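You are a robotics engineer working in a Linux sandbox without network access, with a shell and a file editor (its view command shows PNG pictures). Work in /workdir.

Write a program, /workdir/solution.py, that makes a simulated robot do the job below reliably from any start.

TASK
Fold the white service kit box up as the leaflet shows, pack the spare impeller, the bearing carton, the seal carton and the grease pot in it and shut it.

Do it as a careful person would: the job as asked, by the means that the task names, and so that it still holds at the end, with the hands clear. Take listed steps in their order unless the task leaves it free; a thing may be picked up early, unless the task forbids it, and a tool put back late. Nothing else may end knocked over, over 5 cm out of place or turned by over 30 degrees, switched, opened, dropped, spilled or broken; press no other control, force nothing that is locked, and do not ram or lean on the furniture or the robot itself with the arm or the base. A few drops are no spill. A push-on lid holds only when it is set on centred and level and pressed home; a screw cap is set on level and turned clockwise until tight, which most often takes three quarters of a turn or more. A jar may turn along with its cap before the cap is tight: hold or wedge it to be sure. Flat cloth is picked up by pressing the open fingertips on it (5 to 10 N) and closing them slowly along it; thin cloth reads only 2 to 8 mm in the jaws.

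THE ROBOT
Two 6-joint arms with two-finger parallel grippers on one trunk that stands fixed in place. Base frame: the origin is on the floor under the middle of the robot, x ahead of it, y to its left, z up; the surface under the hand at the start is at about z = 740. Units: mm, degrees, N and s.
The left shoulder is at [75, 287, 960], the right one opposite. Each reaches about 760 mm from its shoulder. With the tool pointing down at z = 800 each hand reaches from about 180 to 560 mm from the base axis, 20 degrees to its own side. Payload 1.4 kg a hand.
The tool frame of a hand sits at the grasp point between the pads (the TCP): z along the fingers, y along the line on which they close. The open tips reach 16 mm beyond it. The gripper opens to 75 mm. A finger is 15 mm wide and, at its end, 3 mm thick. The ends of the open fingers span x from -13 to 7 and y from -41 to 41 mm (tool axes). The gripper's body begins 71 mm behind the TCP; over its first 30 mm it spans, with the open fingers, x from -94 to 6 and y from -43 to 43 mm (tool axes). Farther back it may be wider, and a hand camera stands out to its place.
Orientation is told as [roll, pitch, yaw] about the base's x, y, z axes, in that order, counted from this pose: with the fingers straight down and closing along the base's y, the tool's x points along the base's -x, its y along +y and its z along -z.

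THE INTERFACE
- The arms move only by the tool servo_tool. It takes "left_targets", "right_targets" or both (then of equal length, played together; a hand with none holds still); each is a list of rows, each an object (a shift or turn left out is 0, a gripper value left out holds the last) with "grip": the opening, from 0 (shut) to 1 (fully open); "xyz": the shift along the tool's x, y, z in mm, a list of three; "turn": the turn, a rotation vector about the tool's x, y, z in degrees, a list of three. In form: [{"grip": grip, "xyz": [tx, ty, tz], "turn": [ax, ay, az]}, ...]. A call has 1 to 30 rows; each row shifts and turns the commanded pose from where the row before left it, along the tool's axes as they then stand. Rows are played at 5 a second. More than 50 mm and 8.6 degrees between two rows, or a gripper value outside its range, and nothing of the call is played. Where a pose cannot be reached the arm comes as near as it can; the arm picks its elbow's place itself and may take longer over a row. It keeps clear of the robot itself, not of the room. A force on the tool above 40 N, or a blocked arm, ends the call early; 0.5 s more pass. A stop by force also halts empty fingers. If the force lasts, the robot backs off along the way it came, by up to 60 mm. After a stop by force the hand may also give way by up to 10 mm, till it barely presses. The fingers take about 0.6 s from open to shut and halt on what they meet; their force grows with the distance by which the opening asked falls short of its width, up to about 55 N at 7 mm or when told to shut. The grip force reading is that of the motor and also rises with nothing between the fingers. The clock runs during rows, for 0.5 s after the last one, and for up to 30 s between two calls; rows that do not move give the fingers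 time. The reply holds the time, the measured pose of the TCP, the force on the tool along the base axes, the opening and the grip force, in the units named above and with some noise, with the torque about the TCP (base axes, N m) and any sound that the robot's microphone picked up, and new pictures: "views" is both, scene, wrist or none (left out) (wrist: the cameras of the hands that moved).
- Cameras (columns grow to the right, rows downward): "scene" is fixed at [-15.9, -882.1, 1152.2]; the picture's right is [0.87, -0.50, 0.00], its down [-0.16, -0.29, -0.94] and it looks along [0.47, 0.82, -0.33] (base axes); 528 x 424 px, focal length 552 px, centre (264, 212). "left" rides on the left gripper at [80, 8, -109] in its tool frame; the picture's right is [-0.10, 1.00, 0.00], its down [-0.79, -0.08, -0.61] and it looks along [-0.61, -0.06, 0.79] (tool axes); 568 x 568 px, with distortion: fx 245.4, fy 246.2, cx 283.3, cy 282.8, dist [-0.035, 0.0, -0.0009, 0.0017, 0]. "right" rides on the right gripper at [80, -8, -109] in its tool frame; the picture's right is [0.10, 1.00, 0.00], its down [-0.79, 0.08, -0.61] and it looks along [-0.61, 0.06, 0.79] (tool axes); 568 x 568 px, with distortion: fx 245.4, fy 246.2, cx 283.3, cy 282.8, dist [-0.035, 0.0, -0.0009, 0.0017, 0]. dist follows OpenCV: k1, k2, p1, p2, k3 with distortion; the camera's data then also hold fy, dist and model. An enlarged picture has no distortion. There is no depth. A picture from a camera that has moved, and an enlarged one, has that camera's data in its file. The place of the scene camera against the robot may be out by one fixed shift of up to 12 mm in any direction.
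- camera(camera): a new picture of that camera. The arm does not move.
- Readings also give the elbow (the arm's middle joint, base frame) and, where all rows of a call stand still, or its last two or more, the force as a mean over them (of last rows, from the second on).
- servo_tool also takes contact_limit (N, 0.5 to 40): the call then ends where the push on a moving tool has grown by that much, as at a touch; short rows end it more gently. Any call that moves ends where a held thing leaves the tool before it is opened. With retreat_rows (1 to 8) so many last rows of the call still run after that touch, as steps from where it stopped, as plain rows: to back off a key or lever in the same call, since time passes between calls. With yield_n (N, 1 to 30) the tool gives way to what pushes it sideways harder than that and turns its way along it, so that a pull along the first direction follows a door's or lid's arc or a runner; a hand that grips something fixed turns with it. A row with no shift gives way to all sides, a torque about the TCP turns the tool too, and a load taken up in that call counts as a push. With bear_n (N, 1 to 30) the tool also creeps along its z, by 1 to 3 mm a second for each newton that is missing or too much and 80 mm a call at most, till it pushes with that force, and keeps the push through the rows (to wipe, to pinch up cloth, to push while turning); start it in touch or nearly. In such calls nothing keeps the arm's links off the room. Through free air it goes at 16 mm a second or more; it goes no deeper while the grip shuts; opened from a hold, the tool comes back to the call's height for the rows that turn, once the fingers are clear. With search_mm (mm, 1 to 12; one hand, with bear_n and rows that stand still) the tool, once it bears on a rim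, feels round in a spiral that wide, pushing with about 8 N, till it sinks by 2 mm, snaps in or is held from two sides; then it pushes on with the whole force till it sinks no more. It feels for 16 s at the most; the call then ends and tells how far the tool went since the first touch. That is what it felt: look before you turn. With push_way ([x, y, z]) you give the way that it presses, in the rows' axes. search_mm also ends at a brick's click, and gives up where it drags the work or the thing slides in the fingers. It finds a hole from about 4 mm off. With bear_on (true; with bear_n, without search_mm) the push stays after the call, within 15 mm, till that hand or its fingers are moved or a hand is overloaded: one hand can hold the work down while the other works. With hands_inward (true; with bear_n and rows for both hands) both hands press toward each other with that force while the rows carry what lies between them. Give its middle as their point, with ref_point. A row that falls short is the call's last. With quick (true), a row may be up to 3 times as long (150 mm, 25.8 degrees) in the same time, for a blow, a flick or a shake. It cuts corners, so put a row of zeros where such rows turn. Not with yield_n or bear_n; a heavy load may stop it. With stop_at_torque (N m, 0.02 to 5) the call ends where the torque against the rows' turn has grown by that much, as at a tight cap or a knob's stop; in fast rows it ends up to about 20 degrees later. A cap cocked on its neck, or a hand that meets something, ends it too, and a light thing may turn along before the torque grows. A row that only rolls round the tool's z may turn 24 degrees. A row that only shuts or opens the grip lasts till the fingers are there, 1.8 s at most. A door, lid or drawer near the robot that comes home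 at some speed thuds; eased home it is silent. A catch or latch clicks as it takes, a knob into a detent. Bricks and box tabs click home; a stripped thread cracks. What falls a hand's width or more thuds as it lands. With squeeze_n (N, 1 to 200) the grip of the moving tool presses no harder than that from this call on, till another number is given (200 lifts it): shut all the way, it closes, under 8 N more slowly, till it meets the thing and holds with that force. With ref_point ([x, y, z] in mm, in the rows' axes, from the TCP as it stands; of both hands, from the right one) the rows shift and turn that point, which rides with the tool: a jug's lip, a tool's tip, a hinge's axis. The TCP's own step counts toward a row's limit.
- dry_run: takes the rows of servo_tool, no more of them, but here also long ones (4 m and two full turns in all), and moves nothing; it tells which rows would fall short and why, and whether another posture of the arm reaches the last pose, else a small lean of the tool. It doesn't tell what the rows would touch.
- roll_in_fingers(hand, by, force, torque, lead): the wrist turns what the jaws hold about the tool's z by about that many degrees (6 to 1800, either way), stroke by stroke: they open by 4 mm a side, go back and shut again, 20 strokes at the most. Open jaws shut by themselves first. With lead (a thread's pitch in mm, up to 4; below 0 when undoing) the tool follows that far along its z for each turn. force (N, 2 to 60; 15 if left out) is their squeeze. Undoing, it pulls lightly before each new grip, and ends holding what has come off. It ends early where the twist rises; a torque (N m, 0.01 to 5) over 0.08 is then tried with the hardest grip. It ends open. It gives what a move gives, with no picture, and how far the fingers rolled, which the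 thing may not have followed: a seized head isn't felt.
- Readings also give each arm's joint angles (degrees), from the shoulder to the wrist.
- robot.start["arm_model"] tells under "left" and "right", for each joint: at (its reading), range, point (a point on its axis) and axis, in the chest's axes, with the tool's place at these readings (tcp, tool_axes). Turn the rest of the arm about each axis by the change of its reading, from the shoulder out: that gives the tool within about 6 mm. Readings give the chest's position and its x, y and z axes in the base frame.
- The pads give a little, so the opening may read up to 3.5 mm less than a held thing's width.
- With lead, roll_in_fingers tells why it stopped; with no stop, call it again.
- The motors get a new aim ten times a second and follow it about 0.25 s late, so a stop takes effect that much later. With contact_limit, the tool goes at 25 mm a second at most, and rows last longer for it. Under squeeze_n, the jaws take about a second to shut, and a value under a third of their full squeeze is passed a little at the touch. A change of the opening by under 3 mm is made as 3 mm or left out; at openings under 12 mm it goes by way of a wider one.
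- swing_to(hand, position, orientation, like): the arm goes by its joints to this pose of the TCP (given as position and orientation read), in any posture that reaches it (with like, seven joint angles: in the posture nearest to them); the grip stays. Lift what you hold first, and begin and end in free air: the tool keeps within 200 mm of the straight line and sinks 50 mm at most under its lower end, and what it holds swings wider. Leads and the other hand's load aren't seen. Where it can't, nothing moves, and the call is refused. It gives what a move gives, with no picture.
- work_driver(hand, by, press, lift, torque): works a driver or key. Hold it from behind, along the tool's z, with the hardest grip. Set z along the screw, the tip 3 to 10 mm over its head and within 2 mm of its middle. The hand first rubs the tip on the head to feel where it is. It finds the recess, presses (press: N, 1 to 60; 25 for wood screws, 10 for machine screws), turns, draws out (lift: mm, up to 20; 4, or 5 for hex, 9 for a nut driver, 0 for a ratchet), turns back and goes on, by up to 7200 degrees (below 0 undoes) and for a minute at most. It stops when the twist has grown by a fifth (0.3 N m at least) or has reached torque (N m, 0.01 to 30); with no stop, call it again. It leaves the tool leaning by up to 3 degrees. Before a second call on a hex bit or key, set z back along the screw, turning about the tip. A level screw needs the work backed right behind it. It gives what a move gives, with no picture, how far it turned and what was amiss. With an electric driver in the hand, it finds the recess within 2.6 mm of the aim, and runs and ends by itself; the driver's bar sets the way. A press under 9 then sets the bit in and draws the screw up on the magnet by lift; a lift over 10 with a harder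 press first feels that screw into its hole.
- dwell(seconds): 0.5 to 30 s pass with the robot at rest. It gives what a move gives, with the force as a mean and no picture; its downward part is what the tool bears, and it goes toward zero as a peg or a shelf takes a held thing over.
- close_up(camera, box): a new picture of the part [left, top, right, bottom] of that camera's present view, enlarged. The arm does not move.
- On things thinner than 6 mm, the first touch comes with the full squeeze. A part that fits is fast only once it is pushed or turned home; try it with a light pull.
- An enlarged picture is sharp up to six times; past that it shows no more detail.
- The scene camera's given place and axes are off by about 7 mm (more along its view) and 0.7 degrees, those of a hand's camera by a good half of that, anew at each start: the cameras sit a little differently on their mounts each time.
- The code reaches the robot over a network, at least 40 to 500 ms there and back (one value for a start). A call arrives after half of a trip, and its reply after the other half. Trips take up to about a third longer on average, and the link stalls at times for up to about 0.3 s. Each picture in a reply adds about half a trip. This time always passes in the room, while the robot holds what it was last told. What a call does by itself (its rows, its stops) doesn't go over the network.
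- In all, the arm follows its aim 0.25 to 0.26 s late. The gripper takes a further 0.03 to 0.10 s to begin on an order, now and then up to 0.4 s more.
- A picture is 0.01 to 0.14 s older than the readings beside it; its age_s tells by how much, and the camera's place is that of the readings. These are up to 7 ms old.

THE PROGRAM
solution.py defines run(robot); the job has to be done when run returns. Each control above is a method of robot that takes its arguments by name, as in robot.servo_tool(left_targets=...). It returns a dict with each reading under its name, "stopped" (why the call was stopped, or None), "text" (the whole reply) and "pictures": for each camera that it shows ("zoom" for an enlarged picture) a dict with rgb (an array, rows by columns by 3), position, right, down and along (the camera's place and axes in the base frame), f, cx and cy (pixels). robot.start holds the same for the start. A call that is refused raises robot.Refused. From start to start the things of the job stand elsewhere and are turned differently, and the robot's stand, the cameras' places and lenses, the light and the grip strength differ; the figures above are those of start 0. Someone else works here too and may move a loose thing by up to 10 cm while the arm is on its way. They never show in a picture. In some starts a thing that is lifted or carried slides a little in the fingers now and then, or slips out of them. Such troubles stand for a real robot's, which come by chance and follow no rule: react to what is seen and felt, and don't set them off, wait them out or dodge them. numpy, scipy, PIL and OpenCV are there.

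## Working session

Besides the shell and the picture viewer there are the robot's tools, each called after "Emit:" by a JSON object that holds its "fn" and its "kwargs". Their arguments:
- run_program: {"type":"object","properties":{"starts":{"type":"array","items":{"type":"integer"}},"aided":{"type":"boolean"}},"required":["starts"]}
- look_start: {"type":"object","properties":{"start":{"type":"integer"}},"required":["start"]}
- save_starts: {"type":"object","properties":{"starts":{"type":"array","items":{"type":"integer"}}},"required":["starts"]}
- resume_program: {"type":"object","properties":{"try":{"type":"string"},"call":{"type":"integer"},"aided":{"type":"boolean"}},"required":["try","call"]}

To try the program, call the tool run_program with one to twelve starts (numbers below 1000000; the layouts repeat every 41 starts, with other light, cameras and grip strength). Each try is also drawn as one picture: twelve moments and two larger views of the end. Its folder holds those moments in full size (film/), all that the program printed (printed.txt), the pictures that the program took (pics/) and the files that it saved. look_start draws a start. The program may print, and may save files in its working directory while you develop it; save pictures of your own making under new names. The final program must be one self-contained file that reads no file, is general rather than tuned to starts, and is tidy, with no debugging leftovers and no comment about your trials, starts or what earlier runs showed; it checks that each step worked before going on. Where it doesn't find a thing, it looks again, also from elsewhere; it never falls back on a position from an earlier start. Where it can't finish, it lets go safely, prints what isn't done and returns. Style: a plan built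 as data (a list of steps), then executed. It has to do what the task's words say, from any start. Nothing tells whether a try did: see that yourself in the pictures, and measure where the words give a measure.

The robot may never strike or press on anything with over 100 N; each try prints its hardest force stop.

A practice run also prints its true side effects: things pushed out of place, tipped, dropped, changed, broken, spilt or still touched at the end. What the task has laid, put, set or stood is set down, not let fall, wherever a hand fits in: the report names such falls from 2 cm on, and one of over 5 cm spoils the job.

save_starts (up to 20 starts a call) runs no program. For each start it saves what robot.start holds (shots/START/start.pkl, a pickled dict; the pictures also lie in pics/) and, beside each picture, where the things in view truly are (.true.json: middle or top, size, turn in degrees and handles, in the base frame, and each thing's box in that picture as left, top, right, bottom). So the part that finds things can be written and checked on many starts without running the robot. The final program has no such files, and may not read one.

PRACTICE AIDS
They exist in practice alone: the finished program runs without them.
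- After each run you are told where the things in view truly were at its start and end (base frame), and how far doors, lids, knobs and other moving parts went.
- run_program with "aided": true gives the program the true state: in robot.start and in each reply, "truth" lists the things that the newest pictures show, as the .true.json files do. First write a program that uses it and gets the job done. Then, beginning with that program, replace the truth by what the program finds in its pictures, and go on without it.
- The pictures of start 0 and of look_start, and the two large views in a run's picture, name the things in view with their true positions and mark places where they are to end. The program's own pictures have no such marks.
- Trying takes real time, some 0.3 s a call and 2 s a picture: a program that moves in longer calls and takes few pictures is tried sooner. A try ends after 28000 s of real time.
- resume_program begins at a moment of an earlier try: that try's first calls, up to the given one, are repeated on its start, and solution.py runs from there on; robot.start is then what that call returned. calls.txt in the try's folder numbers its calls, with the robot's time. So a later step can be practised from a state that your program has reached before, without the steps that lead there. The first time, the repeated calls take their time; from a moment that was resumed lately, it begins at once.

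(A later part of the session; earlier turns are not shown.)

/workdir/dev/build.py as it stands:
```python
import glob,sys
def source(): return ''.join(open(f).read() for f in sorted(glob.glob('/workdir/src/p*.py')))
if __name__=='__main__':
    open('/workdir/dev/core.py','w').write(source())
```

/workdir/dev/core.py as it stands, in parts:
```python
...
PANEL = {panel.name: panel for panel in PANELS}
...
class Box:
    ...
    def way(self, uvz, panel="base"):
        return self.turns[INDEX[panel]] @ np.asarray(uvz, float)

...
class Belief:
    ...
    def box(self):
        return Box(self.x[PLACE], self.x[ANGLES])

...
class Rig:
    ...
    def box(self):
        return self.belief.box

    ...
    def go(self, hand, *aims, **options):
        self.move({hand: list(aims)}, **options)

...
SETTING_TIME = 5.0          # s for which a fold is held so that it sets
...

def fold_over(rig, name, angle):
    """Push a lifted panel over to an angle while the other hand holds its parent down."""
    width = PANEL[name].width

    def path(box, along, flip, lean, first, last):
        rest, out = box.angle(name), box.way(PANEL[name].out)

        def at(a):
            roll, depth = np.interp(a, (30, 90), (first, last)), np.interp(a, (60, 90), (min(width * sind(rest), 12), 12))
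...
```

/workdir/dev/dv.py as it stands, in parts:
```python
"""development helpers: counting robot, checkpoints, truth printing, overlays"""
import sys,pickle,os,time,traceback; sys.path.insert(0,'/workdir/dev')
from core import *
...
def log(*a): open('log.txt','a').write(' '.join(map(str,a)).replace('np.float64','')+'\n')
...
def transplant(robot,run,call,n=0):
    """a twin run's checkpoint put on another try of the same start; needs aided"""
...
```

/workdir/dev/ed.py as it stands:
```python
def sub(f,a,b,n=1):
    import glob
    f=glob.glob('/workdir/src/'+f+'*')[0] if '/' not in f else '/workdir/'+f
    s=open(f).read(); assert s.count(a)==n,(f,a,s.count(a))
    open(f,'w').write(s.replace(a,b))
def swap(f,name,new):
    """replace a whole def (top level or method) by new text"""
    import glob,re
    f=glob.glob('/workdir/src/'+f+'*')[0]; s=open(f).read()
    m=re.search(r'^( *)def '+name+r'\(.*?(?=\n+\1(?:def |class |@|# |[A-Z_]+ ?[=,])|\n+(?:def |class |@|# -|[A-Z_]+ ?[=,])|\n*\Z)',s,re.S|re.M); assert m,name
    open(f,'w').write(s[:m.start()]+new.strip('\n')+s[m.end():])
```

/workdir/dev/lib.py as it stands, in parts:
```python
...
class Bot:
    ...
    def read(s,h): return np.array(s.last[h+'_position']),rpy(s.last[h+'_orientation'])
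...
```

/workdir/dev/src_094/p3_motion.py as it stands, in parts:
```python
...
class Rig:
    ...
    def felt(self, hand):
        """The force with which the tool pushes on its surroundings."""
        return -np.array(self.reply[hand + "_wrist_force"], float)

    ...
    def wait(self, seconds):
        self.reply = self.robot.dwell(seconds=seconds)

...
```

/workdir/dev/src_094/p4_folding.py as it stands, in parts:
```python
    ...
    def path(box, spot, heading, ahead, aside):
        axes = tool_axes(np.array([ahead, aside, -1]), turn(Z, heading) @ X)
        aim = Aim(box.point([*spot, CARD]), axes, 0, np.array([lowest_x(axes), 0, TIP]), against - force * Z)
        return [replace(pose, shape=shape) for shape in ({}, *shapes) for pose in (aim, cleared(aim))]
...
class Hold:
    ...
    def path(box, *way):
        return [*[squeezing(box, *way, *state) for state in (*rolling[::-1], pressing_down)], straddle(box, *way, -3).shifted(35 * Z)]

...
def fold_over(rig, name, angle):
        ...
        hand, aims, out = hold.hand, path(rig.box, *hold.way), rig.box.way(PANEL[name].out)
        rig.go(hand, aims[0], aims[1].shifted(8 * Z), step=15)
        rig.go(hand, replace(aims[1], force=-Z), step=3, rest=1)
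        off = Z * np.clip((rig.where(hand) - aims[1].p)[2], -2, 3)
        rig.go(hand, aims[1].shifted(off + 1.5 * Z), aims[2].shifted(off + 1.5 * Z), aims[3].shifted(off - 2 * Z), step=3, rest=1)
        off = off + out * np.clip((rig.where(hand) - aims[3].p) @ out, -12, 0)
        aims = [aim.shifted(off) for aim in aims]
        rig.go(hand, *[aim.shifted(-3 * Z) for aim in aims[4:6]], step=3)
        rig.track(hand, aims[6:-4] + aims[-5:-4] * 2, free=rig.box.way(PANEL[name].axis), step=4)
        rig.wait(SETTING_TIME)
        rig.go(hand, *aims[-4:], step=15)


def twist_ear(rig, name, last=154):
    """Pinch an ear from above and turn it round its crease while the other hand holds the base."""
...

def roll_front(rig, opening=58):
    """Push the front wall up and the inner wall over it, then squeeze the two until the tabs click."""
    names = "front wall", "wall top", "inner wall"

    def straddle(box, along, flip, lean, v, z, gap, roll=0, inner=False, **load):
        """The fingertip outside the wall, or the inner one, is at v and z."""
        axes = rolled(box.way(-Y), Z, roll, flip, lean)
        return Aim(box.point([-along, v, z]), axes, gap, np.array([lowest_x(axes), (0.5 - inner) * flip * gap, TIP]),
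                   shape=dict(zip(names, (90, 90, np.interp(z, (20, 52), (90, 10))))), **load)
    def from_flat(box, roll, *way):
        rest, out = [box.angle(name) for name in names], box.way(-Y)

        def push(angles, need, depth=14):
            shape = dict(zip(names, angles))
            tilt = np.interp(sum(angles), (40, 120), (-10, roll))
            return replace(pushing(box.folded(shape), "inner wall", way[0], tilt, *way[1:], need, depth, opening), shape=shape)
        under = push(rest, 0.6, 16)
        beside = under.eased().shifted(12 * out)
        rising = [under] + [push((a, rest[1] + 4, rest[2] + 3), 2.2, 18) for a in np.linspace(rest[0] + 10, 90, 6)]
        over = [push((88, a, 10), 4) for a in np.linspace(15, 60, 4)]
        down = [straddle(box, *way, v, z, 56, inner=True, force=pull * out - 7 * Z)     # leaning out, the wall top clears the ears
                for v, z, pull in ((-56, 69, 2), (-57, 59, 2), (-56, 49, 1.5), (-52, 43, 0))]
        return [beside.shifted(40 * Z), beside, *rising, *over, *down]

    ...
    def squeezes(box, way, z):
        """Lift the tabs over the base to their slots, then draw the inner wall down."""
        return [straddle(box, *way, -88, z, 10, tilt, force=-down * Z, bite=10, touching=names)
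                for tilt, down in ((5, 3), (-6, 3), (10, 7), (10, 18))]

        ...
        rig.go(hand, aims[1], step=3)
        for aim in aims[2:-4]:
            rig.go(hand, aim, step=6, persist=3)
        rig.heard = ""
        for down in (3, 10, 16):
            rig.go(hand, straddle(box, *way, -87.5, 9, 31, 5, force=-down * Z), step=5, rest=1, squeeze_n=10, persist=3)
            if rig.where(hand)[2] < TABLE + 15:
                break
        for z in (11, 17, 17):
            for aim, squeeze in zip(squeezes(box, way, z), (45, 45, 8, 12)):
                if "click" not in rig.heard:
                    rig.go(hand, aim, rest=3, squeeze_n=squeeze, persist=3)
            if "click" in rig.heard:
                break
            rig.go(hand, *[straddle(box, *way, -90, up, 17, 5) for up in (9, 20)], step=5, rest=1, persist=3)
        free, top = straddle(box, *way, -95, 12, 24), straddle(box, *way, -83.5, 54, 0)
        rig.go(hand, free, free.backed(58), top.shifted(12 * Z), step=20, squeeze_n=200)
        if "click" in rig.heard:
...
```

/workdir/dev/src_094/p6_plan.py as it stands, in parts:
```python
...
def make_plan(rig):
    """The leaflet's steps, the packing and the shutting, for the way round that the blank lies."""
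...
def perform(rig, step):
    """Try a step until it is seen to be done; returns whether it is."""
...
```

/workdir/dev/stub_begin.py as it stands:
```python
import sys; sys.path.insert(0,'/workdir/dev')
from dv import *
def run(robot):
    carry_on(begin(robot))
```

Emit:
{"fn": "resume_program", "kwargs": {"try": "094_start71", "call": 321, "aided": true}}

```text
start 71: the program ran to its end; ended at 806 s after 46 calls; force stops 0; side effects: none; picture: runs/096_start71/film.png
truly, at the start (base frame, mm): white service kit box middle [425.0, -117.0, 741.0], turned 5.0 degrees; spare impeller middle [514.0, 319.0, 749.0], turned 44.0 degrees; white service kit box inside top [425.0, -115.0, 743.0], turned 5.0 degrees; bearing carton middle [613.0, 284.0, 748.0], turned 80.0 degrees; seal carton middle [614.0, -419.0, 749.0], turned -77.0 degrees; grease pot middle [506.0, -391.0, 749.0], turned -65.0 degrees; white service kit box left lid wing middle [295.0, 96.0, 741.0], turned to 0.0 degrees (shut 90.0, open 0.0); white service kit box left front ear middle [312.0, -239.0, 741.0], turned to -0.0 degrees (shut 90.0, open 0.0); white service kit box left side middle [303.0, -127.0, 741.0], turned to 0.0 degrees (shut 90.0, open 0.0); white service kit box lid middle [407.0, 102.0, 741.0], turned to 0.0 degrees (shut 90.0, open 0.0); white service kit box front wall middle [434.0, -229.0, 741.0], turned to -0.0 degrees (shut 90.0, open 0.0); white service kit box wall top middle [436.0, -258.0, 741.0], turned to -0.0 degrees (shut 90.0, open 0.0); white service kit box left back ear middle [294.0, -15.0, 741.0], turned to 0.0 degrees (shut 90.0, open 0.0); white service kit box lid flap middle [399.0, 204.0, 741.0], turned to 0.0 degrees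 (shut 90.0, open 0.0); white service kit box inner wall middle [438.0, -286.0, 741.0], turned to -0.0 degrees (shut 90.0, open 0.0); white service kit box back wall middle [416.0, -5.0, 741.0], turned to -0.0 degrees (shut 90.0, open 0.0)
truly, at the end (base frame, mm): white service kit box middle [400.0, -21.0, 741.0], turned 0.0 degrees; spare impeller middle [399.0, 467.0, 749.0], turned 136.0 degrees; white service kit box inside top [400.0, -20.0, 743.0], turned 0.0 degrees; bearing carton middle [493.0, 491.0, 748.0], turned 90.0 degrees; seal carton middle [614.0, -419.0, 749.0], turned -77.0 degrees; grease pot middle [506.0, -391.0, 749.0], turned -65.0 degrees; white service kit box lid flap middle [402.0, 300.0, 742.0], turned to 0.2 degrees (shut 90.0, open 0.0); white service kit box left lid wing middle [290.0, 202.0, 742.0], turned to 0.2 degrees (shut 90.0, open 0.0); white service kit box wall top middle [399.0, -139.0, 785.0], turned to 41.4 degrees (shut 90.0, open 0.0); white service kit box lid middle [401.0, 198.0, 742.0], turned to -0.3 degrees (shut 90.0, open 0.0); white service kit box inner wall middle [399.0, -115.0, 797.0], turned to 67.6 degrees (shut 90.0, open 0.0); white service kit box left front ear middle [328.0, -105.0, 771.0], turned to 87.5 degrees (shut 90.0, open 0.0); white service kit box front wall middle [399.0, -124.0, 762.0], turned to 52.2 degrees (shut 90.0, open 0.0); white service kit box left back ear middle [329.0, 62.0, 771.0], turned to 90.9 degrees (shut 90.0, open 0.0); white service kit box right lid wing middle [513.0, 201.0, 742.0], turned to 1.1 degrees (shut 90.0, open 0.0); white service kit box right front ear middle [470.0, -106.0, 770.0], turned to 87.7 degrees (shut 90.0, open 0.0)
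truly, parts that move: white service kit box left lid wing turns from 90 (shut) to 0 (open) degrees: 0 at the start, 0 to 0.2 on the way, 0.2 at the end; white service kit box left front ear turns from 90 (shut) to 0 (open) degrees: -0 at the start, -5.6 to 154.1 on the way, 87.5 at the end; white service kit box left side turns from 90 (shut) to 0 (open) degrees: 0 at the start, 0 to 137.3 on the way, 81.5 at the end; white service kit box lid turns from 90 (shut) to 0 (open) degrees: 0 at the start, -0.3 to 0.1 on the way, -0.3 at the end; white service kit box front wall turns from 90 (shut) to 0 (open) degrees: -0 at the start, -0.1 to 92.8 on the way, 52.2 at the end; white service kit box wall top turns from 90 (shut) to 0 (open) degrees: -0 at the start, -0.3 to 85.9 on the way, 41.4 at the end; white service kit box left back ear turns from 90 (shut) to 0 (open) degrees: 0 at the start, -5.6 to 155.3 on the way, 90.9 at the end; white service kit box lid flap turns from 90 (shut) to 0 (open) degrees: 0 at the start, 0 to 0.2 on the way, 0.2 at the end
```

```bash
cd /workdir; cp dev/core.py solution.py; cut -c1-200 runs/096_start71/log.txt; sed -n '/^PANELS/,/^]/p' src/p1_geometry.py | head -40; grep -n "ear" src/p1_geometry.py | head
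```

```text
moved left -4,0,1 0,-1,-0
moved right -1,1,0 0,0,-0
TRUE {'box': (399.0, -23.0, 741.0, -1.0, 0), 'FL': 0.2, 'LW': 0.2, 'IW': -0.1, 'WT': -0.3, 'LID': -0.1, 'LFE': 90.3, 'FW': 16.4, 'LBE': 91.0, 'RFE': 90.3, 'RW': 1.2}
STEP 321 roll the front wall into its slots
  pair ('right', (0, 15, -1, -20), ((-20, 50), 225, -0.2, -0.4))
322 travel r@-15,-203,52 e0,1,-1 r0,0,0 F0,0,-1 w58/0 box399,-23,741,-1,0 FW=16 LFE=90 RFE=90 LS=82 RS=83
324 travel l@-10,67,77 e2,0,-2 r0,0,0 F2,-1,-1 w0/45 LBE=91 RBE=90
325 land l@-18,54,12 e2,4,-1 r1,1,1 F0,-1,-1 w0/45
326 land l@-17,54,2 e3,4,-1 r1,1,1 F0,-1,-4 w0/45
327 land l@-18,53,2 e0,-1,0 r0,1,-1 F2,1,-20 w0/45
329 roll_fron r@-17,-204,23 e-2,0,-2 r0,1,-0 F0,1,-2 w58/0
330 roll_fron r@-14,-204,13 e1,0,0 r0,0,-0 F-1,0,-1 w58/0
331 roll_fron r@-14,-192,13 e1,0,-0 r0,0,0 F1,2,-1 w58/0
332 roll_fron r@-14,-183,36 e1,0,2 r0,0,-0 F2,4,-0 w58/0 IW=2 WT=2 FW=27
333 roll_fron r@-14,-168,56 e1,1,3 r0,0,0 F1,4,-0 w58/0 IW=5 WT=5 FW=37
334 roll_fron r@-14,-151,71 e1,2,3 r1,0,0 F0,3,1 w58/0 IW=7 WT=8 FW=48
335 roll_fron r@-13,-127,84 e2,6,4 r2,0,1 F0,1,1 w58/0 FW=62
336 roll_fron r@-13,-104,91 e2,7,3 r2,0,1 F3,2,-1 w58/0 FW=76
337 roll_fron r@-12,-80,96 e3,9,2 r2,0,0 F3,3,0 w58/0 IW=6 WT=7 FW=91
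338 roll_fron r@-13,-71,94 e2,7,-1 r1,0,-0 F1,5,0 w58/0 IW=9 WT=11 FW=92 LFE=104 RFE=107
339 roll_fron r@-13,-62,91 e2,4,0 r1,0,-0 F1,5,-2 w58/0 IW=13 WT=18 LFE=108 RFE=114
340 roll_fron r@-13,-52,82 e2,5,-2 r1,0,-0 F1,4,-2 w58/0 WT=35
341 roll_fron r@-13,-45,73 e2,4,-0 r0,0,-0 F2,2,-4 w58/0 WT=49
342 roll_fron r@-16,-65,64 e-1,-9,-5 r-1,1,0 F-1,-1,-6 w55/0 WT=54 IW=10 LFE=100 RFE=99
343 roll_fron r@-16,-64,62 e-1,-7,3 r-1,1,0 F0,-1,-11 w55/0 WT=56 IW=12
344 roll_fron r@-17,-62,57 e-2,-6,8 r-1,1,1 F2,0,-14 w55/0 WT=54 IW=31 LS=83
345 roll_fron r@-17,-63,55 e-2,-11,12 r-2,0,0 F4,6,-19 w54/0 IW=37
346 roll_fron r@-11,-90,14 e4,-2,5 r-1,0,-1 F1,2,-4 w31/2 IW=69 FW=90 WT=86 LFE=92 RFE=92 LS=89 RS=89
347 roll_fron r@-11,-87,14 e4,1,3 r1,0,-1 F-1,2,-3 w9/39 IW=112 WT=68 LFE=90 RFE=90
348 roll_fron r@-10,-86,13 e5,2,2 r-2,-2,1 F-4,-6,-2 w9/47 IW=115 WT=64
349 roll_fron r@-10,-89,13 e5,-1,2 r0,-1,-1 F1,4,-8 w13/11 IW=111 WT=69
350 roll_fron r@-11,-88,11 e4,0,-0 r0,0,-1 F-1,4,-18 w14/13
351 roll_fron r@-19,-89,14 e-4,1,-6 r0,1,0 F0,0,3 w17/2 IW=107 WT=66
352 roll_fron r@-20,-86,14 e-5,2,-3 r0,1,-0 F2,4,-10 w10/37 IW=112 WT=68
353 roll_fron r@-19,-86,14 e-4,2,-3 r-2,0,2 F-4,-8,-1 w9/46 IW=117 WT=63
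354 roll_fron r@-19,-89,14 e-4,-1,-3 r1,2,-1 F2,3,-8 w13/12 IW=113 WT=67
355 roll_fron r@-20,-87,13 e-5,1,-4 r1,2,-1 F1,4,-17 w13/12
356 roll_fron r@-22,-89,15 e-7,1,-5 r0,2,0 F0,0,4 w16/2 IW=107
357 roll_fron r@-21,-89,14 e-6,-1,-3 r1,2,-1 F3,2,-8 w9/39 IW=113
358 roll_fron r@-21,-86,14 e-6,2,-3 r-2,1,2 F-3,-7,-0 w9/46 IW=117 WT=62
359 roll_fron r@-21,-88,14 e-6,0,-3 r1,2,-1 F2,3,-6 w13/8 IW=114 WT=66
360 roll_fron r@-21,-87,12 e-6,1,-5 r0,2,-1 F1,3,-16 w13/11
361 roll_fron r@-21,-90,12 e-6,0,-8 r0,2,-0 F0,0,4 w17/2 IW=108 WT=65
362 roll_fron r@-16,-78,66 e-1,5,0 r0,0,1 F2,1,-0 w0/42 box400,-21,741,0,0 IW=68 WT=41 FW=52 LFE=88 LS=82 RFE=88 RS=83
363 __exit__ l@0,71,77 e9,2,-1 r0,-1,-0 F0,2,1 w0/44
364 travel l@-107,343,262 e2,1,2 r0,0,0 F-1,0,-1 w75/0
365 travel r@-103,-295,262 e1,3,2 r0,-1,1 F-1,0,-1 w75/0
SEEN 367 t805 s0.79 FW=52/60 IW=68/98 LS=82 RS=83 WT=41/59 @400,-21,0 d-12,-2,0
PANELS = make_panels()
INDEX = {panel.name: i for i, panel in enumerate(PANELS)}
PANEL = {panel.name: panel for panel in PANELS}
RIM_NORMALS = np.array([np.resize(panel.normals, (8, 3)).T for panel in PANELS])
RIM_LEVELS = np.array([np.resize((panel.corners * panel.normals).sum(1), 8) for panel in PANELS])


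class Box:
    """The box with its place on the table (x, y, yaw), its creases' angles and the panel on which it lies."""

    def __init__(self, place, angles, lying="base"):
        self.place, self.angles = np.array(place, float), np.array(angles, float)
        self.axes, self.variants = turn(Z, place[2]), {}
        self.origin = np.array([place[0], place[1], TABLE])
        turns, shifts = [self.axes], [self.origin]
        for panel, angle in zip(PANELS[1:], self.angles[1:]):
            i, fold = INDEX[panel.parent], turn(panel.axis, angle)
            turns.append(turns[i] @ fold)
            shifts.append(shifts[i] + turns[i] @ (panel.hinge - fold @ panel.hinge))
        level = self.axes @ turns[INDEX[lying]].T
        self.turns, self.shifts = level @ turns, self.origin + (shifts - shifts[INDEX[lying]]) @ level.T

    def angle(self, name):
        return self.angles[INDEX[name]]

    def folded(self, angles):
        """The box with other angles at these creases; "place" and "lying" may be given too."""
        key = tuple(angles.items())
        if key not in self.variants:
            changed = [angles.get(panel.name, angle) for panel, angle in zip(PANELS, self.angles)]
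            self.variants[key] = Box(angles.get("place", self.place), changed, angles.get("lying", "base"))
        return self.variants[key]

    def point(self, uvz, panel="base"):
        i = INDEX[panel]
        return np.asarray(uvz, float) @ self.turns[i].T + self.shifts[i]

    def way(self, uvz, panel="base"):
        return self.turns[INDEX[panel]] @ np.asarray(uvz, float)

37:class Rehearsed(Exception):
102:    """Tool axes with z along `along` and x as near to `toward` as can be."""
204:    """The arm as segments, to be taken with RADII: fingers, palm, wrist motors, forearm and upper arm."""
216:    """Clearance from the robot's own platform and trunk."""
224:    """Clearances between two arms, from their capsule `first` on."""
230:    """The least clearance between any pose of one arm and any of the other."""
250:    """The x of the table's near edge, the place (x, y, yaw) of the leaflet's foot and bare spots aside."""
303:KIT = [Item("impeller", "black", 54, 18, False), Item("bearing carton", "green", 50, 17, True),
349:    ear = [(145.4, 83), (98.7, 83), (98.7, 142.2), (135.7, 142.2), (145.4, 122)]
353:            Panel(name + " front ear", name + " side", np.array(ear) * [s, -1]),
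```

```bash
cd /workdir; cat >> dev/dv.py <<'E'
def patch(name,*pairs):
    import inspect as I
    s=I.getsource(getattr(core,name))
    for a,b in zip(pairs[::2],pairs[1::2]):
        assert a in s,a
        s=s.replace(a,b)
    exec(s,core.__dict__)
E
cat > solution.py <<'E'
import sys; sys.path.insert(0,'/workdir/dev')
from dv import *
def run(robot):
    patch('roll_front','''        for z in (11, 17, 17):
            for aim, squeeze in zip(squeezes(box, way, z), (45, 45, 8, 12)):''','''        for z, firm in ((11, 8), (17, 20), (17, 35), (28, 20), (28, 35)):
            for aim, squeeze in zip(squeezes(box, way, z), (45, 45, firm, firm + 4)):''')
    rig=transplant(robot,'095_start71',340,321)
    plan=make_plan(rig); plan[9].tries=1
    core.perform(rig,plan[9])
E
cat > dev/rr <<'E'
#!/bin/bash
# roll digest of the newest run
d=$(ls -d /workdir/runs/* | tail -1); echo $d
sed -n '/STEP.*roll/,$p' $d/log.txt | grep -v "travel\|land \|pair" | sed 's/roll_fron //; s/ r-\?[0-9]*,-\?[0-9]*,-\?[0-9]* F/ F/g' | tail -n +${1:-10} | cut -c1-${2:-150}
E
chmod +x dev/rr
```

```text
(no output)
```

Emit:
{"fn": "resume_program", "kwargs": {"try": "094_start71", "call": 321, "aided": true}}

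```text
start 71: the program ran to its end; ended at 784 s after 36 calls; force stops 0; side effects: none; picture: runs/097_start71/film.png
truly, at the start (base frame, mm): white service kit box middle [425.0, -117.0, 741.0], turned 5.0 degrees; spare impeller middle [514.0, 319.0, 749.0], turned 44.0 degrees; white service kit box inside top [425.0, -115.0, 743.0], turned 5.0 degrees; bearing carton middle [613.0, 284.0, 748.0], turned 80.0 degrees; seal carton middle [614.0, -419.0, 749.0], turned -77.0 degrees; grease pot middle [506.0, -391.0, 749.0], turned -65.0 degrees; white service kit box left lid wing middle [295.0, 96.0, 741.0], turned to 0.0 degrees (shut 90.0, open 0.0); white service kit box left front ear middle [312.0, -239.0, 741.0], turned to -0.0 degrees (shut 90.0, open 0.0); white service kit box left side middle [303.0, -127.0, 741.0], turned to 0.0 degrees (shut 90.0, open 0.0); white service kit box lid middle [407.0, 102.0, 741.0], turned to 0.0 degrees (shut 90.0, open 0.0); white service kit box front wall middle [434.0, -229.0, 741.0], turned to -0.0 degrees (shut 90.0, open 0.0); white service kit box wall top middle [436.0, -258.0, 741.0], turned to -0.0 degrees (shut 90.0, open 0.0); white service kit box left back ear middle [294.0, -15.0, 741.0], turned to 0.0 degrees (shut 90.0, open 0.0); white service kit box lid flap middle [399.0, 204.0, 741.0], turned to 0.0 degrees (shut 90.0, open 0.0); white service kit box inner wall middle [438.0, -286.0, 741.0], turned to -0.0 degrees (shut 90.0, open 0.0); white service kit box back wall middle [416.0, -5.0, 741.0], turned to -0.0 degrees (shut 90.0, open 0.0)
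truly, at the end (base frame, mm): white service kit box middle [399.0, -22.0, 741.0], turned -1.0 degrees; spare impeller middle [399.0, 467.0, 749.0], turned 136.0 degrees; white service kit box inside top [399.0, -20.0, 743.0], turned -1.0 degrees; bearing carton middle [493.0, 491.0, 748.0], turned 90.0 degrees; seal carton middle [614.0, -419.0, 749.0], turned -77.0 degrees; grease pot middle [506.0, -391.0, 749.0], turned -65.0 degrees; white service kit box lid flap middle [403.0, 300.0, 742.0], turned to 0.2 degrees (shut 90.0, open 0.0); white service kit box left lid wing middle [290.0, 202.0, 742.0], turned to 0.2 degrees (shut 90.0, open 0.0); white service kit box lid middle [402.0, 197.0, 742.0], turned to -0.1 degrees (shut 90.0, open 0.0); white service kit box wall top middle [398.0, -106.0, 793.0], turned to 82.4 degrees (shut 90.0, open 0.0); white service kit box left front ear middle [331.0, -105.0, 768.0], turned to 89.6 degrees (shut 90.0, open 0.0); white service kit box front wall middle [398.0, -109.0, 767.0], turned to 89.5 degrees (shut 90.0, open 0.0); white service kit box inner wall middle [399.0, -102.0, 768.0], turned to 96.7 degrees (shut 90.0, open 0.0); white service kit box left back ear middle [332.0, 61.0, 768.0], turned to 91.0 degrees (shut 90.0, open 0.0); white service kit box right lid wing middle [513.0, 199.0, 742.0], turned to 1.2 degrees (shut 90.0, open 0.0); white service kit box right front ear middle [466.0, -106.0, 768.0], turned to 89.6 degrees (shut 90.0, open 0.0)
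truly, parts that move: white service kit box left lid wing turns from 90 (shut) to 0 (open) degrees: 0 at the start, 0 to 0.2 on the way, 0.2 at the end; white service kit box left front ear turns from 90 (shut) to 0 (open) degrees: -0 at the start, -0 to 108.5 on the way, 89.6 at the end; white service kit box left side turns from 90 (shut) to 0 (open) degrees: 0 at the start, 0 to 91.5 on the way, 88.8 at the end; white service kit box lid turns from 90 (shut) to 0 (open) degrees: 0 at the start, -0.1 to 0 on the way, -0.1 at the end; white service kit box front wall turns from 90 (shut) to 0 (open) degrees: -0 at the start, -0 to 92.8 on the way, 89.5 at the end; white service kit box wall top turns from 90 (shut) to 0 (open) degrees: -0 at the start, -0.3 to 98.1 on the way, 82.4 at the end; white service kit box left back ear turns from 90 (shut) to 0 (open) degrees: 0 at the start, 0 to 91 on the way, 91 at the end; white service kit box lid flap turns from 90 (shut) to 0 (open) degrees: 0 at the start, 0 to 0.2 on the way, 0.2 at the end
```

```bash
cd /workdir; dev/rr 14
```

```text
/workdir/runs/097_start71
341 r@-13,-45,73 e2,5,-0 F2,3,-3 w58/0 WT=49
342 r@-15,-62,65 e0,-6,-4 F0,-1,-6 w55/0 WT=57 IW=11 FW=90 LFE=98 RFE=97
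343 r@-16,-62,63 e-1,-5,4 F1,-2,-10 w55/1 WT=60 IW=12
344 r@-16,-59,49 e-1,-3,-0 F0,-1,-8 w55/0 WT=89 RFE=95 LS=90 RS=90
345 r@-16,-59,46 e-1,-7,3 F2,3,-12 w55/0 WT=95 LS=92
346 r@-10,-88,14 e5,-1,5 F2,4,-6 w31/3 IW=55 WT=98 LFE=92 RFE=92
347 r@-9,-87,14 e6,1,3 F-1,0,-4 w9/29 IW=111 WT=69 LFE=90 RFE=90 LS=90
348 r@-9,-86,14 e6,2,3 F-4,-6,-3 w10/47 IW=112 WT=68
SOUND 349 ['heard: click, click']
349 r@-9,-88,13 e6,0,2 F0,4,-8 w13/11 IW=101 WT=80
350 r@-16,-81,65 e-1,3,-1 F1,1,-1 w0/45 IW=99
351 r@-17,-80,53 e-2,4,-1 F2,0,-22 w0/44 WT=82 IW=97
352 r@-25,-80,92 e4,4,1 F0,1,1 w0/45
353 __exit__ l@-1,74,78 e8,3,-0 F1,0,1 w0/44
SEEN 357 t783 s0.86 FW=90/92 IW=97/93 LS=89 RS=89 WT=82/77 @399,-22,-1 d-13,-2,1
```

```bash
cd /workdir; cat > solution.py <<'E'
import sys; sys.path.insert(0,'/workdir/dev')
from dv import *
def run(robot):
    patch('roll_front','''        for z in (11, 17, 17):
            for aim, squeeze in zip(squeezes(box, way, z), (45, 45, 8, 12)):''','''        for z, firm in ((11, 8), (17, 20), (17, 35), (28, 20), (28, 35)):
            for aim, squeeze in zip(squeezes(box, way, z), (45, 45, firm, firm + 4)):''',
    '((-56, 69, 2), (-57, 59, 2), (-56, 49, 1.5), (-52, 43, 0))','((-46, 68, -2), (-50, 58, -2), (-54, 48, -2), (-54, 43, -2))')
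    rig=transplant(robot,'095_start71',340,321)
    plan=make_plan(rig); plan[9].tries=1
    core.perform(rig,plan[9])
E
```

```text
(no output)
```

Emit:
{"fn": "resume_program", "kwargs": {"try": "094_start71", "call": 321, "aided": true}}

```text
start 71: the program ran to its end; ended at 826 s after 57 calls; force stops 0; side effects: none; picture: runs/098_start71/film.png
truly, at the start (base frame, mm): white service kit box middle [425.0, -117.0, 741.0], turned 5.0 degrees; spare impeller middle [514.0, 319.0, 749.0], turned 44.0 degrees; white service kit box inside top [425.0, -115.0, 743.0], turned 5.0 degrees; bearing carton middle [613.0, 284.0, 748.0], turned 80.0 degrees; seal carton middle [614.0, -419.0, 749.0], turned -77.0 degrees; grease pot middle [506.0, -391.0, 749.0], turned -65.0 degrees; white service kit box left lid wing middle [295.0, 96.0, 741.0], turned to 0.0 degrees (shut 90.0, open 0.0); white service kit box left front ear middle [312.0, -239.0, 741.0], turned to -0.0 degrees (shut 90.0, open 0.0); white service kit box left side middle [303.0, -127.0, 741.0], turned to 0.0 degrees (shut 90.0, open 0.0); white service kit box lid middle [407.0, 102.0, 741.0], turned to 0.0 degrees (shut 90.0, open 0.0); white service kit box front wall middle [434.0, -229.0, 741.0], turned to -0.0 degrees (shut 90.0, open 0.0); white service kit box wall top middle [436.0, -258.0, 741.0], turned to -0.0 degrees (shut 90.0, open 0.0); white service kit box left back ear middle [294.0, -15.0, 741.0], turned to 0.0 degrees (shut 90.0, open 0.0); white service kit box lid flap middle [399.0, 204.0, 741.0], turned to 0.0 degrees (shut 90.0, open 0.0); white service kit box inner wall middle [438.0, -286.0, 741.0], turned to -0.0 degrees (shut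 90.0, open 0.0); white service kit box back wall middle [416.0, -5.0, 741.0], turned to -0.0 degrees (shut 90.0, open 0.0)
truly, at the end (base frame, mm): white service kit box middle [396.0, -24.0, 741.0], turned -2.0 degrees; spare impeller middle [399.0, 467.0, 749.0], turned 136.0 degrees; white service kit box inside top [396.0, -23.0, 743.0], turned -2.0 degrees; bearing carton middle [493.0, 491.0, 748.0], turned 90.0 degrees; seal carton middle [614.0, -419.0, 749.0], turned -77.0 degrees; grease pot middle [506.0, -391.0, 749.0], turned -65.0 degrees; white service kit box lid flap middle [408.0, 297.0, 742.0], turned to 0.2 degrees (shut 90.0, open 0.0); white service kit box left lid wing middle [292.0, 202.0, 742.0], turned to 0.2 degrees (shut 90.0, open 0.0); white service kit box wall top middle [391.0, -142.0, 786.0], turned to 33.9 degrees (shut 90.0, open 0.0); white service kit box inner wall middle [392.0, -119.0, 798.0], turned to 72.3 degrees (shut 90.0, open 0.0); white service kit box lid middle [404.0, 195.0, 742.0], turned to -0.3 degrees (shut 90.0, open 0.0); white service kit box left front ear middle [321.0, -106.0, 771.0], turned to 87.7 degrees (shut 90.0, open 0.0); white service kit box front wall middle [392.0, -126.0, 762.0], turned to 52.9 degrees (shut 90.0, open 0.0); white service kit box left back ear middle [327.0, 61.0, 771.0], turned to 90.9 degrees (shut 90.0, open 0.0); white service kit box right front ear middle [463.0, -111.0, 770.0], turned to 88.6 degrees (shut 90.0, open 0.0); white service kit box right lid wing middle [516.0, 194.0, 742.0], turned to 1.1 degrees (shut 90.0, open 0.0)
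truly, parts that move: white service kit box left lid wing turns from 90 (shut) to 0 (open) degrees: 0 at the start, 0 to 0.2 on the way, 0.2 at the end; white service kit box left front ear turns from 90 (shut) to 0 (open) degrees: -0 at the start, -0 to 108.8 on the way, 87.7 at the end; white service kit box left side turns from 90 (shut) to 0 (open) degrees: 0 at the start, 0 to 88 on the way, 81.5 at the end; white service kit box lid turns from 90 (shut) to 0 (open) degrees: 0 at the start, -0.3 to 0 on the way, -0.3 at the end; white service kit box front wall turns from 90 (shut) to 0 (open) degrees: -0 at the start, -0 to 92.9 on the way, 52.9 at the end; white service kit box wall top turns from 90 (shut) to 0 (open) degrees: -0 at the start, -0.3 to 61.3 on the way, 33.9 at the end; white service kit box left back ear turns from 90 (shut) to 0 (open) degrees: 0 at the start, 0 to 91 on the way, 90.9 at the end; white service kit box lid flap turns from 90 (shut) to 0 (open) degrees: 0 at the start, 0 to 0.2 on the way, 0.2 at the end
```

```bash
cd /workdir; dev/rr 14
```

```text
/workdir/runs/098_start71
341 r@-13,-46,73 e2,4,-0 F1,2,-4 w58/0 WT=49
342 r@-13,-43,66 e2,3,-2 F1,2,-3 w55/0 WT=58 LFE=107 RFE=110
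343 r@-14,-40,61 e1,10,3 F0,1,-9 w55/0 IW=23 WT=56
344 r@-14,-41,57 e1,13,9 F1,2,-10 w55/0 WT=51 IW=36 RFE=107
345 r@-14,-41,55 e1,13,12 F1,2,-15 w55/0 WT=49 IW=41 LS=83
346 r@-13,-82,47 e2,5,38 F6,3,-27 w38/12 IW=90 WT=20 LFE=99 RFE=100 LS=84 RS=84
347 r@-11,-89,5 e4,-1,-4 F0,1,-6 w31/3 IW=104 FW=90 WT=52 LFE=92 RFE=92 LS=87 RS=87
348 r@-12,-87,4 e3,1,-7 F-2,1,2 w9/39 IW=122 WT=57 LFE=90 RFE=90
349 r@-13,-88,3 e2,0,-8 F-6,-9,4 w9/46
350 r@-14,-91,4 e1,-3,-7 F0,5,-5 w14/9 IW=120 WT=60
351 r@-14,-89,4 e1,-1,-7 F-1,3,-14 w14/10
352 r@-16,-88,11 e-1,2,-9 F-1,0,5 w16/2 box398,-24,743,-1,1 WT=51 BW=1
353 r@-16,-87,9 e-1,1,-8 F-1,2,-0 w9/41 IW=122 WT=58
354 r@-17,-88,7 e-2,0,-10 F-5,-9,-0 w9/46 box397,-24,741,-2,0
355 r@-18,-89,10 e-3,-1,-7 F1,6,-5 w12/24 IW=120 WT=60
356 r@-18,-89,7 e-3,-1,-10 F1,6,-14 w12/28
357 r@-21,-90,14 e-6,0,-6 F-1,0,4 w16/3 box397,-24,743,-2,1 WT=52
358 r@-22,-87,11 e-7,1,-6 F0,2,-1 w9/39 box397,-24,741,-2,0 IW=122 WT=58
359 r@-21,-88,10 e-6,0,-7 F-4,-9,0 w10/47
360 r@-21,-88,15 e-6,0,-2 F3,8,-8 w11/39 box398,-23,743,-1,1 IW=119 WT=60
361 r@-21,-88,11 e-6,0,-6 F0,7,-16 w12/36 box398,-23,741,-1,0 LS=88 RS=88
362 r@-21,-89,14 e-6,1,-6 F0,-1,4 w16/2 WT=52
363 r@-20,-88,19 e-5,0,-9 F0,0,2 w9/41 box398,-23,744,-1,2 IW=122 WT=58
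364 r@-23,-88,13 e-8,0,-15 F-6,-10,7 w9/48 box397,-25,741,-2,0
365 r@-23,-89,17 e-8,-1,-11 F1,5,-3 w11/23 box397,-25,743,-2,1 IW=120 WT=60
366 r@-24,-89,14 e-9,-1,-14 F-2,5,-12 w12/28 box397,-24,741,-2,0
367 r@-24,-90,11 e-9,0,-9 F0,0,4 w16/3 box397,-24,743,-2,1 WT=53
368 r@-24,-88,17 e-9,0,-11 F0,0,5 w9/41 box397,-24,746,-2,3 IW=122 WT=58 BW=3
369 r@-27,-90,7 e-12,-2,-21 F-5,-10,10 w9/48 box395,-26,741,-2,0 BW=0
370 r@-27,-89,18 e-12,-1,-10 F1,7,-5 w9/37 box395,-26,746,-2,3 IW=120 WT=60 BW=3
371 r@-27,-90,9 e-12,-2,-19 F1,7,-10 w12/40 box395,-26,742,-2,1 IW=118 WT=61 BW=1
372 r@-25,-93,10 e-10,-3,-10 F1,1,6 w17/2 IW=120 WT=54
373 r@-15,-77,70 e0,6,4 F1,1,0 w0/41 box396,-24,741,-2,0 IW=72 WT=34 FW=53 LFE=88 RFE=89 LS=82 RS=83
374 __exit__ l@-2,72,78 e8,1,-0 F0,0,1 w0/44
SEEN 378 t826 s0.84 FW=53/58 IW=72/99 LS=82 RS=83 WT=34/2 @396,-24,-2 d-13,-1,0
```

```bash
cd /workdir; cp dev/core.py solution.py; for r in 095_start71 090_start45 091_start53 091_start63; do echo $r; awk '/STEP.*side up/{f=1} /STEP.*(lift|ear)/{f=0} f' runs/$r/log.txt | grep -E "pair|fold_over|SEEN" | awk '/pair/{print;n=0;next} /SEEN/{print;next} {n++; if(n>=6 && n<=40) a[n]=$0; if ($0 ~ /S=1[34]/) print}' | sed 's/fold_over //' | cut -c1-130; done; sed -n '/def track/,/def pinch/p' src/p3_motion.py | head -40
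```

```text
095_start71
  pair ('right', ((-50, -120), 180, -0.2, 0), ((-50, 220), 180, -0.2, 0))
SEEN 119 t236 s0.96 @429,-70,0 d-12,0,0
  pair ('left', ((49.7), -1, -25, np.int64(-10), 0), (((-6.5), (-29.9)), 225, -0.2, 0.8))
SEEN 148 t294 s0.99 LBE=-1 LFE=-1 LS=82 @434,-70,-2 d-11,1,1
  pair ('right', ((49.7), 1, 25, (-12.9), 0), (((6.5), (59.9)), 225, 0.1, 0))
SEEN 209 t437 s0.90 RBE=-10 RFE=-10 RS=86 @374,-57,0 d-12,-1,-0
090_start45
  pair ('left', ((49.7), -1, -25, (-19.7), 0), (((-46.5), (-59.9)), 225, -0.2, 0.8))
SEEN 127 t275 s0.99 LBE=-1 LFE=-1 LS=80 @473,-43,-3 d-14,1,0
  pair ('right', ((49.7), 1, 25, (-11.5), 0), (((6.5), (59.9)), 225, 0.1, 0))
SEEN 188 t437 s0.89 RBE=-1 RFE=-1 RS=81 @373,-56,-4 d-14,1,-0
091_start53
  pair ('right', ((0.0), 1, -25, (-9.7), 0), (((6.5), (-59.9)), 135, -0.2, -0.8))
SEEN 120 t258 s0.95 RBE=-13 RFE=-13 RS=87 @422,39,173 d0,-1,-0
SEEN 162 t363 s0.91 @365,30,-173 d-1,-2,0
  pair ('left', ((-49.7), 1, -25, (-10.9), 0), (((-6.5), (59.9)), 135, 0.1, 0))
SEEN 191 t426 s0.88 LBE=-12 LFE=-12 LS=87 @363,29,-172 d0,-1,-0
091_start63
  pair ('left', ((49.7), -1, -25, (-19.6), 0), (((46.5), (59.9)), 180, -0.2, 0.4))
SEEN 136 t269 s0.98 RBE=0 RFE=0 RS=11 @444,27,164 d-8,-4,-1
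  pair ('left', ((50, -120), 180, 0.1, 0.4), ((0, 220), 270, 0.1, 0.4))
SEEN 148 t298 s0.97 @435,42,173 d-8,-5,-1
  pair ('right', ((-49.7), 1, -25, (-9.4), 0), (((6.5), (-59.9)), 135, -0.2, -0.4))
SEEN 177 t354 s0.98 RBE=-1 RFE=-1 RS=81 @440,40,175 d-8,-5,-1
  pair ('right', ((49.7), -1, -25, (-1.3), 0), (((-6.5), (-59.9)), 225, 0.1, -0.4))
SEEN 236 t479 s0.88 LBE=-0 LFE=-1 LS=83 @368,67,178 d-8,-4,-2
    def track(self, hand, aims, most=30, free=np.zeros(3), **options):
        """Go from aim to aim against a load that is only roughly known, making up for what the hand was off, except along `free`."""
        trim = np.zeros(3)
        for aim in aims:
            self.go(hand, aim.shifted(trim), **options)
            off = aim.p - self.where(hand)
            trim = trim + 0.7 * (off - free * (off @ free))
            trim *= most / max(norm(trim), most)

    def land(self, aims):
        """Set fingertips down lightly at their aims, then press where they have come to rest."""
        self.move({hand: [aim.eased().shifted(10 * Z)] for hand, aim in aims.items()}, step=15)
        self.move({hand: [replace(aim.eased(), force=-2 * Z)] for hand, aim in aims.items()}, step=4, rest=1)
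        off = {hand: self.where(hand) - aim.p for hand, aim in aims.items()}
        self.move({hand: [aim.shifted(off[hand])] for hand, aim in aims.items()})
        return off

    # travel through free air

    def room(self, hand, q, opening, others, box):
        """How far the arm at these sets of angles keeps from the robot, the table, the box and the leaflet."""
        segments = arm_capsules(hand, q, opening)
        points = beads(segments)
        balls = np.min([points[..., 2] - BEAD_RADII - TABLE - 10, self.bench.leaflet_room(points) - BEAD_RADII + 20,
                        box.clearances(points, BEAD_RADII, False)], 0)
        return np.min([body_room(segments) - self.caution["body"], arm_gaps(segments, others) - 10 - self.caution["other arm"],
                       balls.min(-1), 4 * joint_room(q) + 10], 0)

    def route(self, hand, start, goal, opening):
        """Joint angles that lead from start to goal clear of everything."""
        others, box = self.capsules(other(hand)), self.box
        ends = np.array([start, goal])
        at_ends = np.maximum(self.room(hand, ends, opening, others, box) - 2, [-np.inf, -15])

        def clear(a, b):
            q = np.linspace(a, b, int(abs(b - a).max() / 2.5) + 2)
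            need = (at_ends + abs(q[:, None] - ends).max(2) * 0.6).min(1)
            return (self.room(hand, q, opening, others, box) >= np.minimum(need, 22)).all()

        def raised(q, by):
```

```bash
cd /workdir; for r in 095_start71 090_start45 091_start53 091_start63; do echo $r; grep -B1 -A3 -E "^[0-9]+ (track|fold_over).*[LR]S=1(2[5-9]|[34][0-9])" runs/$r/log.txt | grep track | sed 's/track //; s/ r-\?[0-9]*,-\?[0-9]*,-\?[0-9]* F/ F/g; s/ w0.[0-9]*//; s/[LR]BE=[-0-9]*//' | cut -c1-110 | head -14; done
```

```text
095_start71
136 l@-83,49,29 e-5,-1,-3 F6,0,-4 LS=107
137 l@-74,49,25 e-8,-1,-7 F6,0,-1 LS=126
138 l@-71,49,23 e-12,-1,-11 F8,1,-4 LS=135
139 l@-69,49,22 e-18,0,-11 F8,0,-4 LS=136  LFE=-3
140 l@-69,50,21 e-24,0,-14 F9,0,-5 LS=138  LFE=-6
141 l@-68,50,22 e-28,0,-16 F10,1,-5
196 r@82,-52,35 e-2,-2,-9 F-6,0,0 box374,-58,741,0,0 RS=112
197 r@66,-54,30 e-7,-4,-10 F-6,0,-2 RS=135 FW=-0
198 r@66,-53,29 e-7,-4,-9 F-6,0,-6 RS=137 RFE=-4 
199 r@64,-54,26 e-6,-4,-8 F-6,1,-10 RS=141 RFE=-13 
200 r@63,-54,25 e-6,-4,-7 F-5,1,-9 RFE=-18 RS=143 
201 r@63,-54,25 e-6,-4,-7 F-5,1,-11 RFE=-19 
090_start45
111 l@-76,48,27 e-5,-2,-3 F6,-1,-4 LS=112
112 l@-67,47,21 e-4,-3,-9 F8,1,-5 LS=134
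113 l@-66,47,21 e-7,-3,-10 F7,0,-6
114 l@-66,47,21 e-10,-3,-13 F7,0,-4 LFE=-2 
115 l@-65,47,21 e-12,-2,-15 F7,0,-4
176 r@74,-53,35 e-8,-3,-10 F-6,0,-2 RS=107
177 r@60,-53,25 e-16,-3,-14 F-6,-1,-4 RS=135
178 r@58,-53,25 e-19,-3,-13 F-1,1,-9 RFE=-2 
179 r@58,-52,24 e-23,-2,-13 F-2,-1,-7 RS=137 RFE=-4 
180 r@57,-52,24 e-27,-2,-14 F-1,0,-8
091_start53
107 r@81,-2,37 e-9,-2,2 F-4,-2,-3 RS=115
108 r@73,-3,32 e-7,-3,1 F-4,-2,-4 RS=128
109 r@69,-3,29 e-6,-3,-1 F-5,-2,-4 RS=135
110 r@68,-3,28 e-2,-3,-0 F-7,-2,-6 RS=138 RFE=-6 
111 r@66,-3,25 e1,-3,1 F-7,-1,-10 RS=142 RFE=-14 
112 r@66,-3,25 e4,-3,1 F-7,-2,-10 RS=144 RFE=-19 
113 r@65,-3,24 e6,-3,-0 F-8,-2,-10 RS=145 RFE=-23 
178 l@-82,-55,38 e7,-5,-9 F6,-1,1 LS=112
179 l@-73,-55,35 e5,-6,-7 F6,-1,-0 LS=125
180 l@-67,-56,32 e6,-6,-7 F7,0,-1 LS=135
181 l@-66,-55,31 e4,-5,-4 F7,-1,-4 LS=137 LFE=-4 
182 l@-64,-55,29 e2,-6,-1 F7,-1,-7 box363,29,741,-172,0 LFE=-12 LS=141 
183 l@-63,-55,28 e0,-5,1 F6,0,-10 LFE=-17 LS=143 
184 l@-62,-55,27 e0,-5,3 F6,0,-11 LFE=-22 LS=145 
091_start63
165 r@79,49,31 e2,-1,-2 F-5,-2,-3 RS=114
166 r@72,49,28 e3,-1,-6 F-6,1,-2 RS=126
167 r@68,50,25 e4,0,-8 F-7,1,-4 RS=135
168 r@66,50,24 e7,0,-8 F-7,-1,-6 RS=137  RFE=-4
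169 r@66,50,24 e10,0,-10 F-7,1,-5  RFE=-6
170 r@66,50,24 e12,0,-11 F-7,1,-5
224 r@-77,55,34 e2,6,-13 F6,2,-0 LS=109
225 r@-61,56,29 e9,7,-15 F5,1,-2 FW=0 LS=132
226 r@-59,56,29 e12,7,-13 F4,0,-4 LS=135 LFE=-1
227 r@-58,56,27 e13,6,-11 F4,1,-8 LS=137  LFE=-4
228 r@-56,57,26 e17,7,-10 F1,-2,-9 LS=140  LFE=-10
229 r@-56,56,25 e20,7,-10 F1,-2,-8  LFE=-12
```

```bash
cd /workdir; cat > dev/sides2.py <<'E'
import re,glob,sys,numpy as np
R=[]
for d in sorted(x for a in sys.argv[1:] for x in glob.glob(f'runs/{a}_start*')):
    try: L=open(d+'/log.txt').read().split('\n')
    except: continue
    step='';cur={};last=None
    for l in L:
        if l.startswith('STEP'): step=' '.join(l.split()[2:])
        for k,v in re.findall(r'\b(LS|RS|LFE|RFE|LBE|RBE)=(-?\d+)',l): cur[k]=int(v)
        m=re.match(r'\d+ (track|fold_over|bear\w*) (.)@(\S+) e\S+ r\S+ F(\S+)',l)
        if 'side up' in step:
            k=step.split()[2][0].upper()
            if m and cur.get(k+'S',0)>130 and (m[1]!='fold_over' or last and cur[k+'S']>=last[1]): last=(d[5:],cur[k+'S'],cur.get(k+'FE'),*map(int,m[3].split(',')),*map(int,m[4].split(',')))
            if l.startswith('SEEN') and last: R.append(last+(cur[k+'S'],)); last=None
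R.sort(key=lambda r:r[1])
A=np.array([r[1:] for r in R],float)
for a in np.unique(A[:,0]):
    s=A[A[:,0]==a]; print(int(a),'n',len(s),'rest',s[:,-1].astype(int).tolist()[:6],'ear',s[:,1].mean().round(),'F(in,down)',[(int(abs(r[5])),int(-r[7])) for r in s])
E
python3 dev/sides2.py '08[5-9]' '09[015]'
```

```text
134 n 1 rest [80] ear -2.0 F(in,down) [(7, 4)]
135 n 1 rest [80] ear -2.0 F(in,down) [(0, 6)]
137 n 6 rest [81, 81, 81, 81, 81, 81] ear -5.0 F(in,down) [(7, 5), (7, 6), (8, 6), (1, 8), (10, 4), (7, 5)]
138 n 7 rest [82, 82, 82, 82, 82, 82] ear -7.0 F(in,down) [(8, 5), (2, 8), (0, 9), (9, 7), (7, 5), (0, 8), (10, 5)]
139 n 4 rest [82, 83, 83, 83] ear -10.0 F(in,down) [(2, 9), (0, 10), (7, 6), (0, 9)]
140 n 16 rest [83, 84, 84, 83, 84, 84] ear -13.0 F(in,down) [(9, 12), (6, 6), (6, 7), (7, 7), (9, 7), (6, 8), (8, 7), (1, 8), (9, 7), (1, 10), (9, 6), (8, 8), (7, 7), (8, 8), (8, 5), (1, 8)]
141 n 9 rest [84, 84, 84, 84, 84, 84] ear -14.0 F(in,down) [(8, 5), (6, 7), (8, 7), (7, 7), (6, 7), (8, 7), (2, 8), (7, 6), (2, 9)]
142 n 25 rest [85, 85, 85, 85, 85, 85] ear -17.0 F(in,down) [(7, 7), (4, 10), (7, 6), (8, 7), (8, 8), (6, 8), (6, 8), (9, 9), (7, 9), (8, 8), (7, 8), (7, 7), (7, 8), (0, 11), (6, 8), (7, 8), (7, 8), (7, 7), (7, 8), (9, 9), (8, 10), (7, 8), (9, 9), (0, 9), (7, 7)]
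143 n 5 rest [86, 86, 86, 86, 86] ear -20.0 F(in,down) [(5, 9), (6, 8), (4, 9), (6, 9), (5, 11)]
144 n 7 rest [86, 86, 86, 86, 86, 86] ear -21.0 F(in,down) [(5, 10), (5, 10), (7, 10), (7, 9), (6, 11), (5, 12), (6, 9)]
145 n 8 rest [87, 87, 86, 86, 86, 87] ear -23.0 F(in,down) [(4, 11), (5, 12), (6, 10), (0, 13), (8, 9), (8, 10), (6, 11), (7, 10)]
146 n 5 rest [87, 87, 87, 88, 87] ear -25.0 F(in,down) [(8, 10), (2, 13), (1, 12), (5, 14), (1, 12)]
148 n 2 rest [91, 92] ear -30.0 F(in,down) [(1, 13), (2, 15)]
```

```bash
cd /workdir; python3 - <<'E'
import sys; sys.path.insert(0,'/workdir/dev')
from ed import *
sub('p4','''free=rig.box.way(PANEL[name].axis), step=4)
        rig.wait(SETTING_TIME)
''','''free=rig.box.way(PANEL[name].axis), step=4)
        for _ in range(3):      # the last degrees, against the ears, go by force
            lack = np.clip(13 + rig.felt(hand) @ (Z + 0.4 * out), 0, 3)
            rig.go(hand, replace(rig.aim[hand], force=rig.aim[hand].force - lack * Z), rest=1)
        rig.wait(SETTING_TIME)
''')
E
python3 dev/build.py; cp dev/stub_begin.py solution.py
```

```text
(no output)
```

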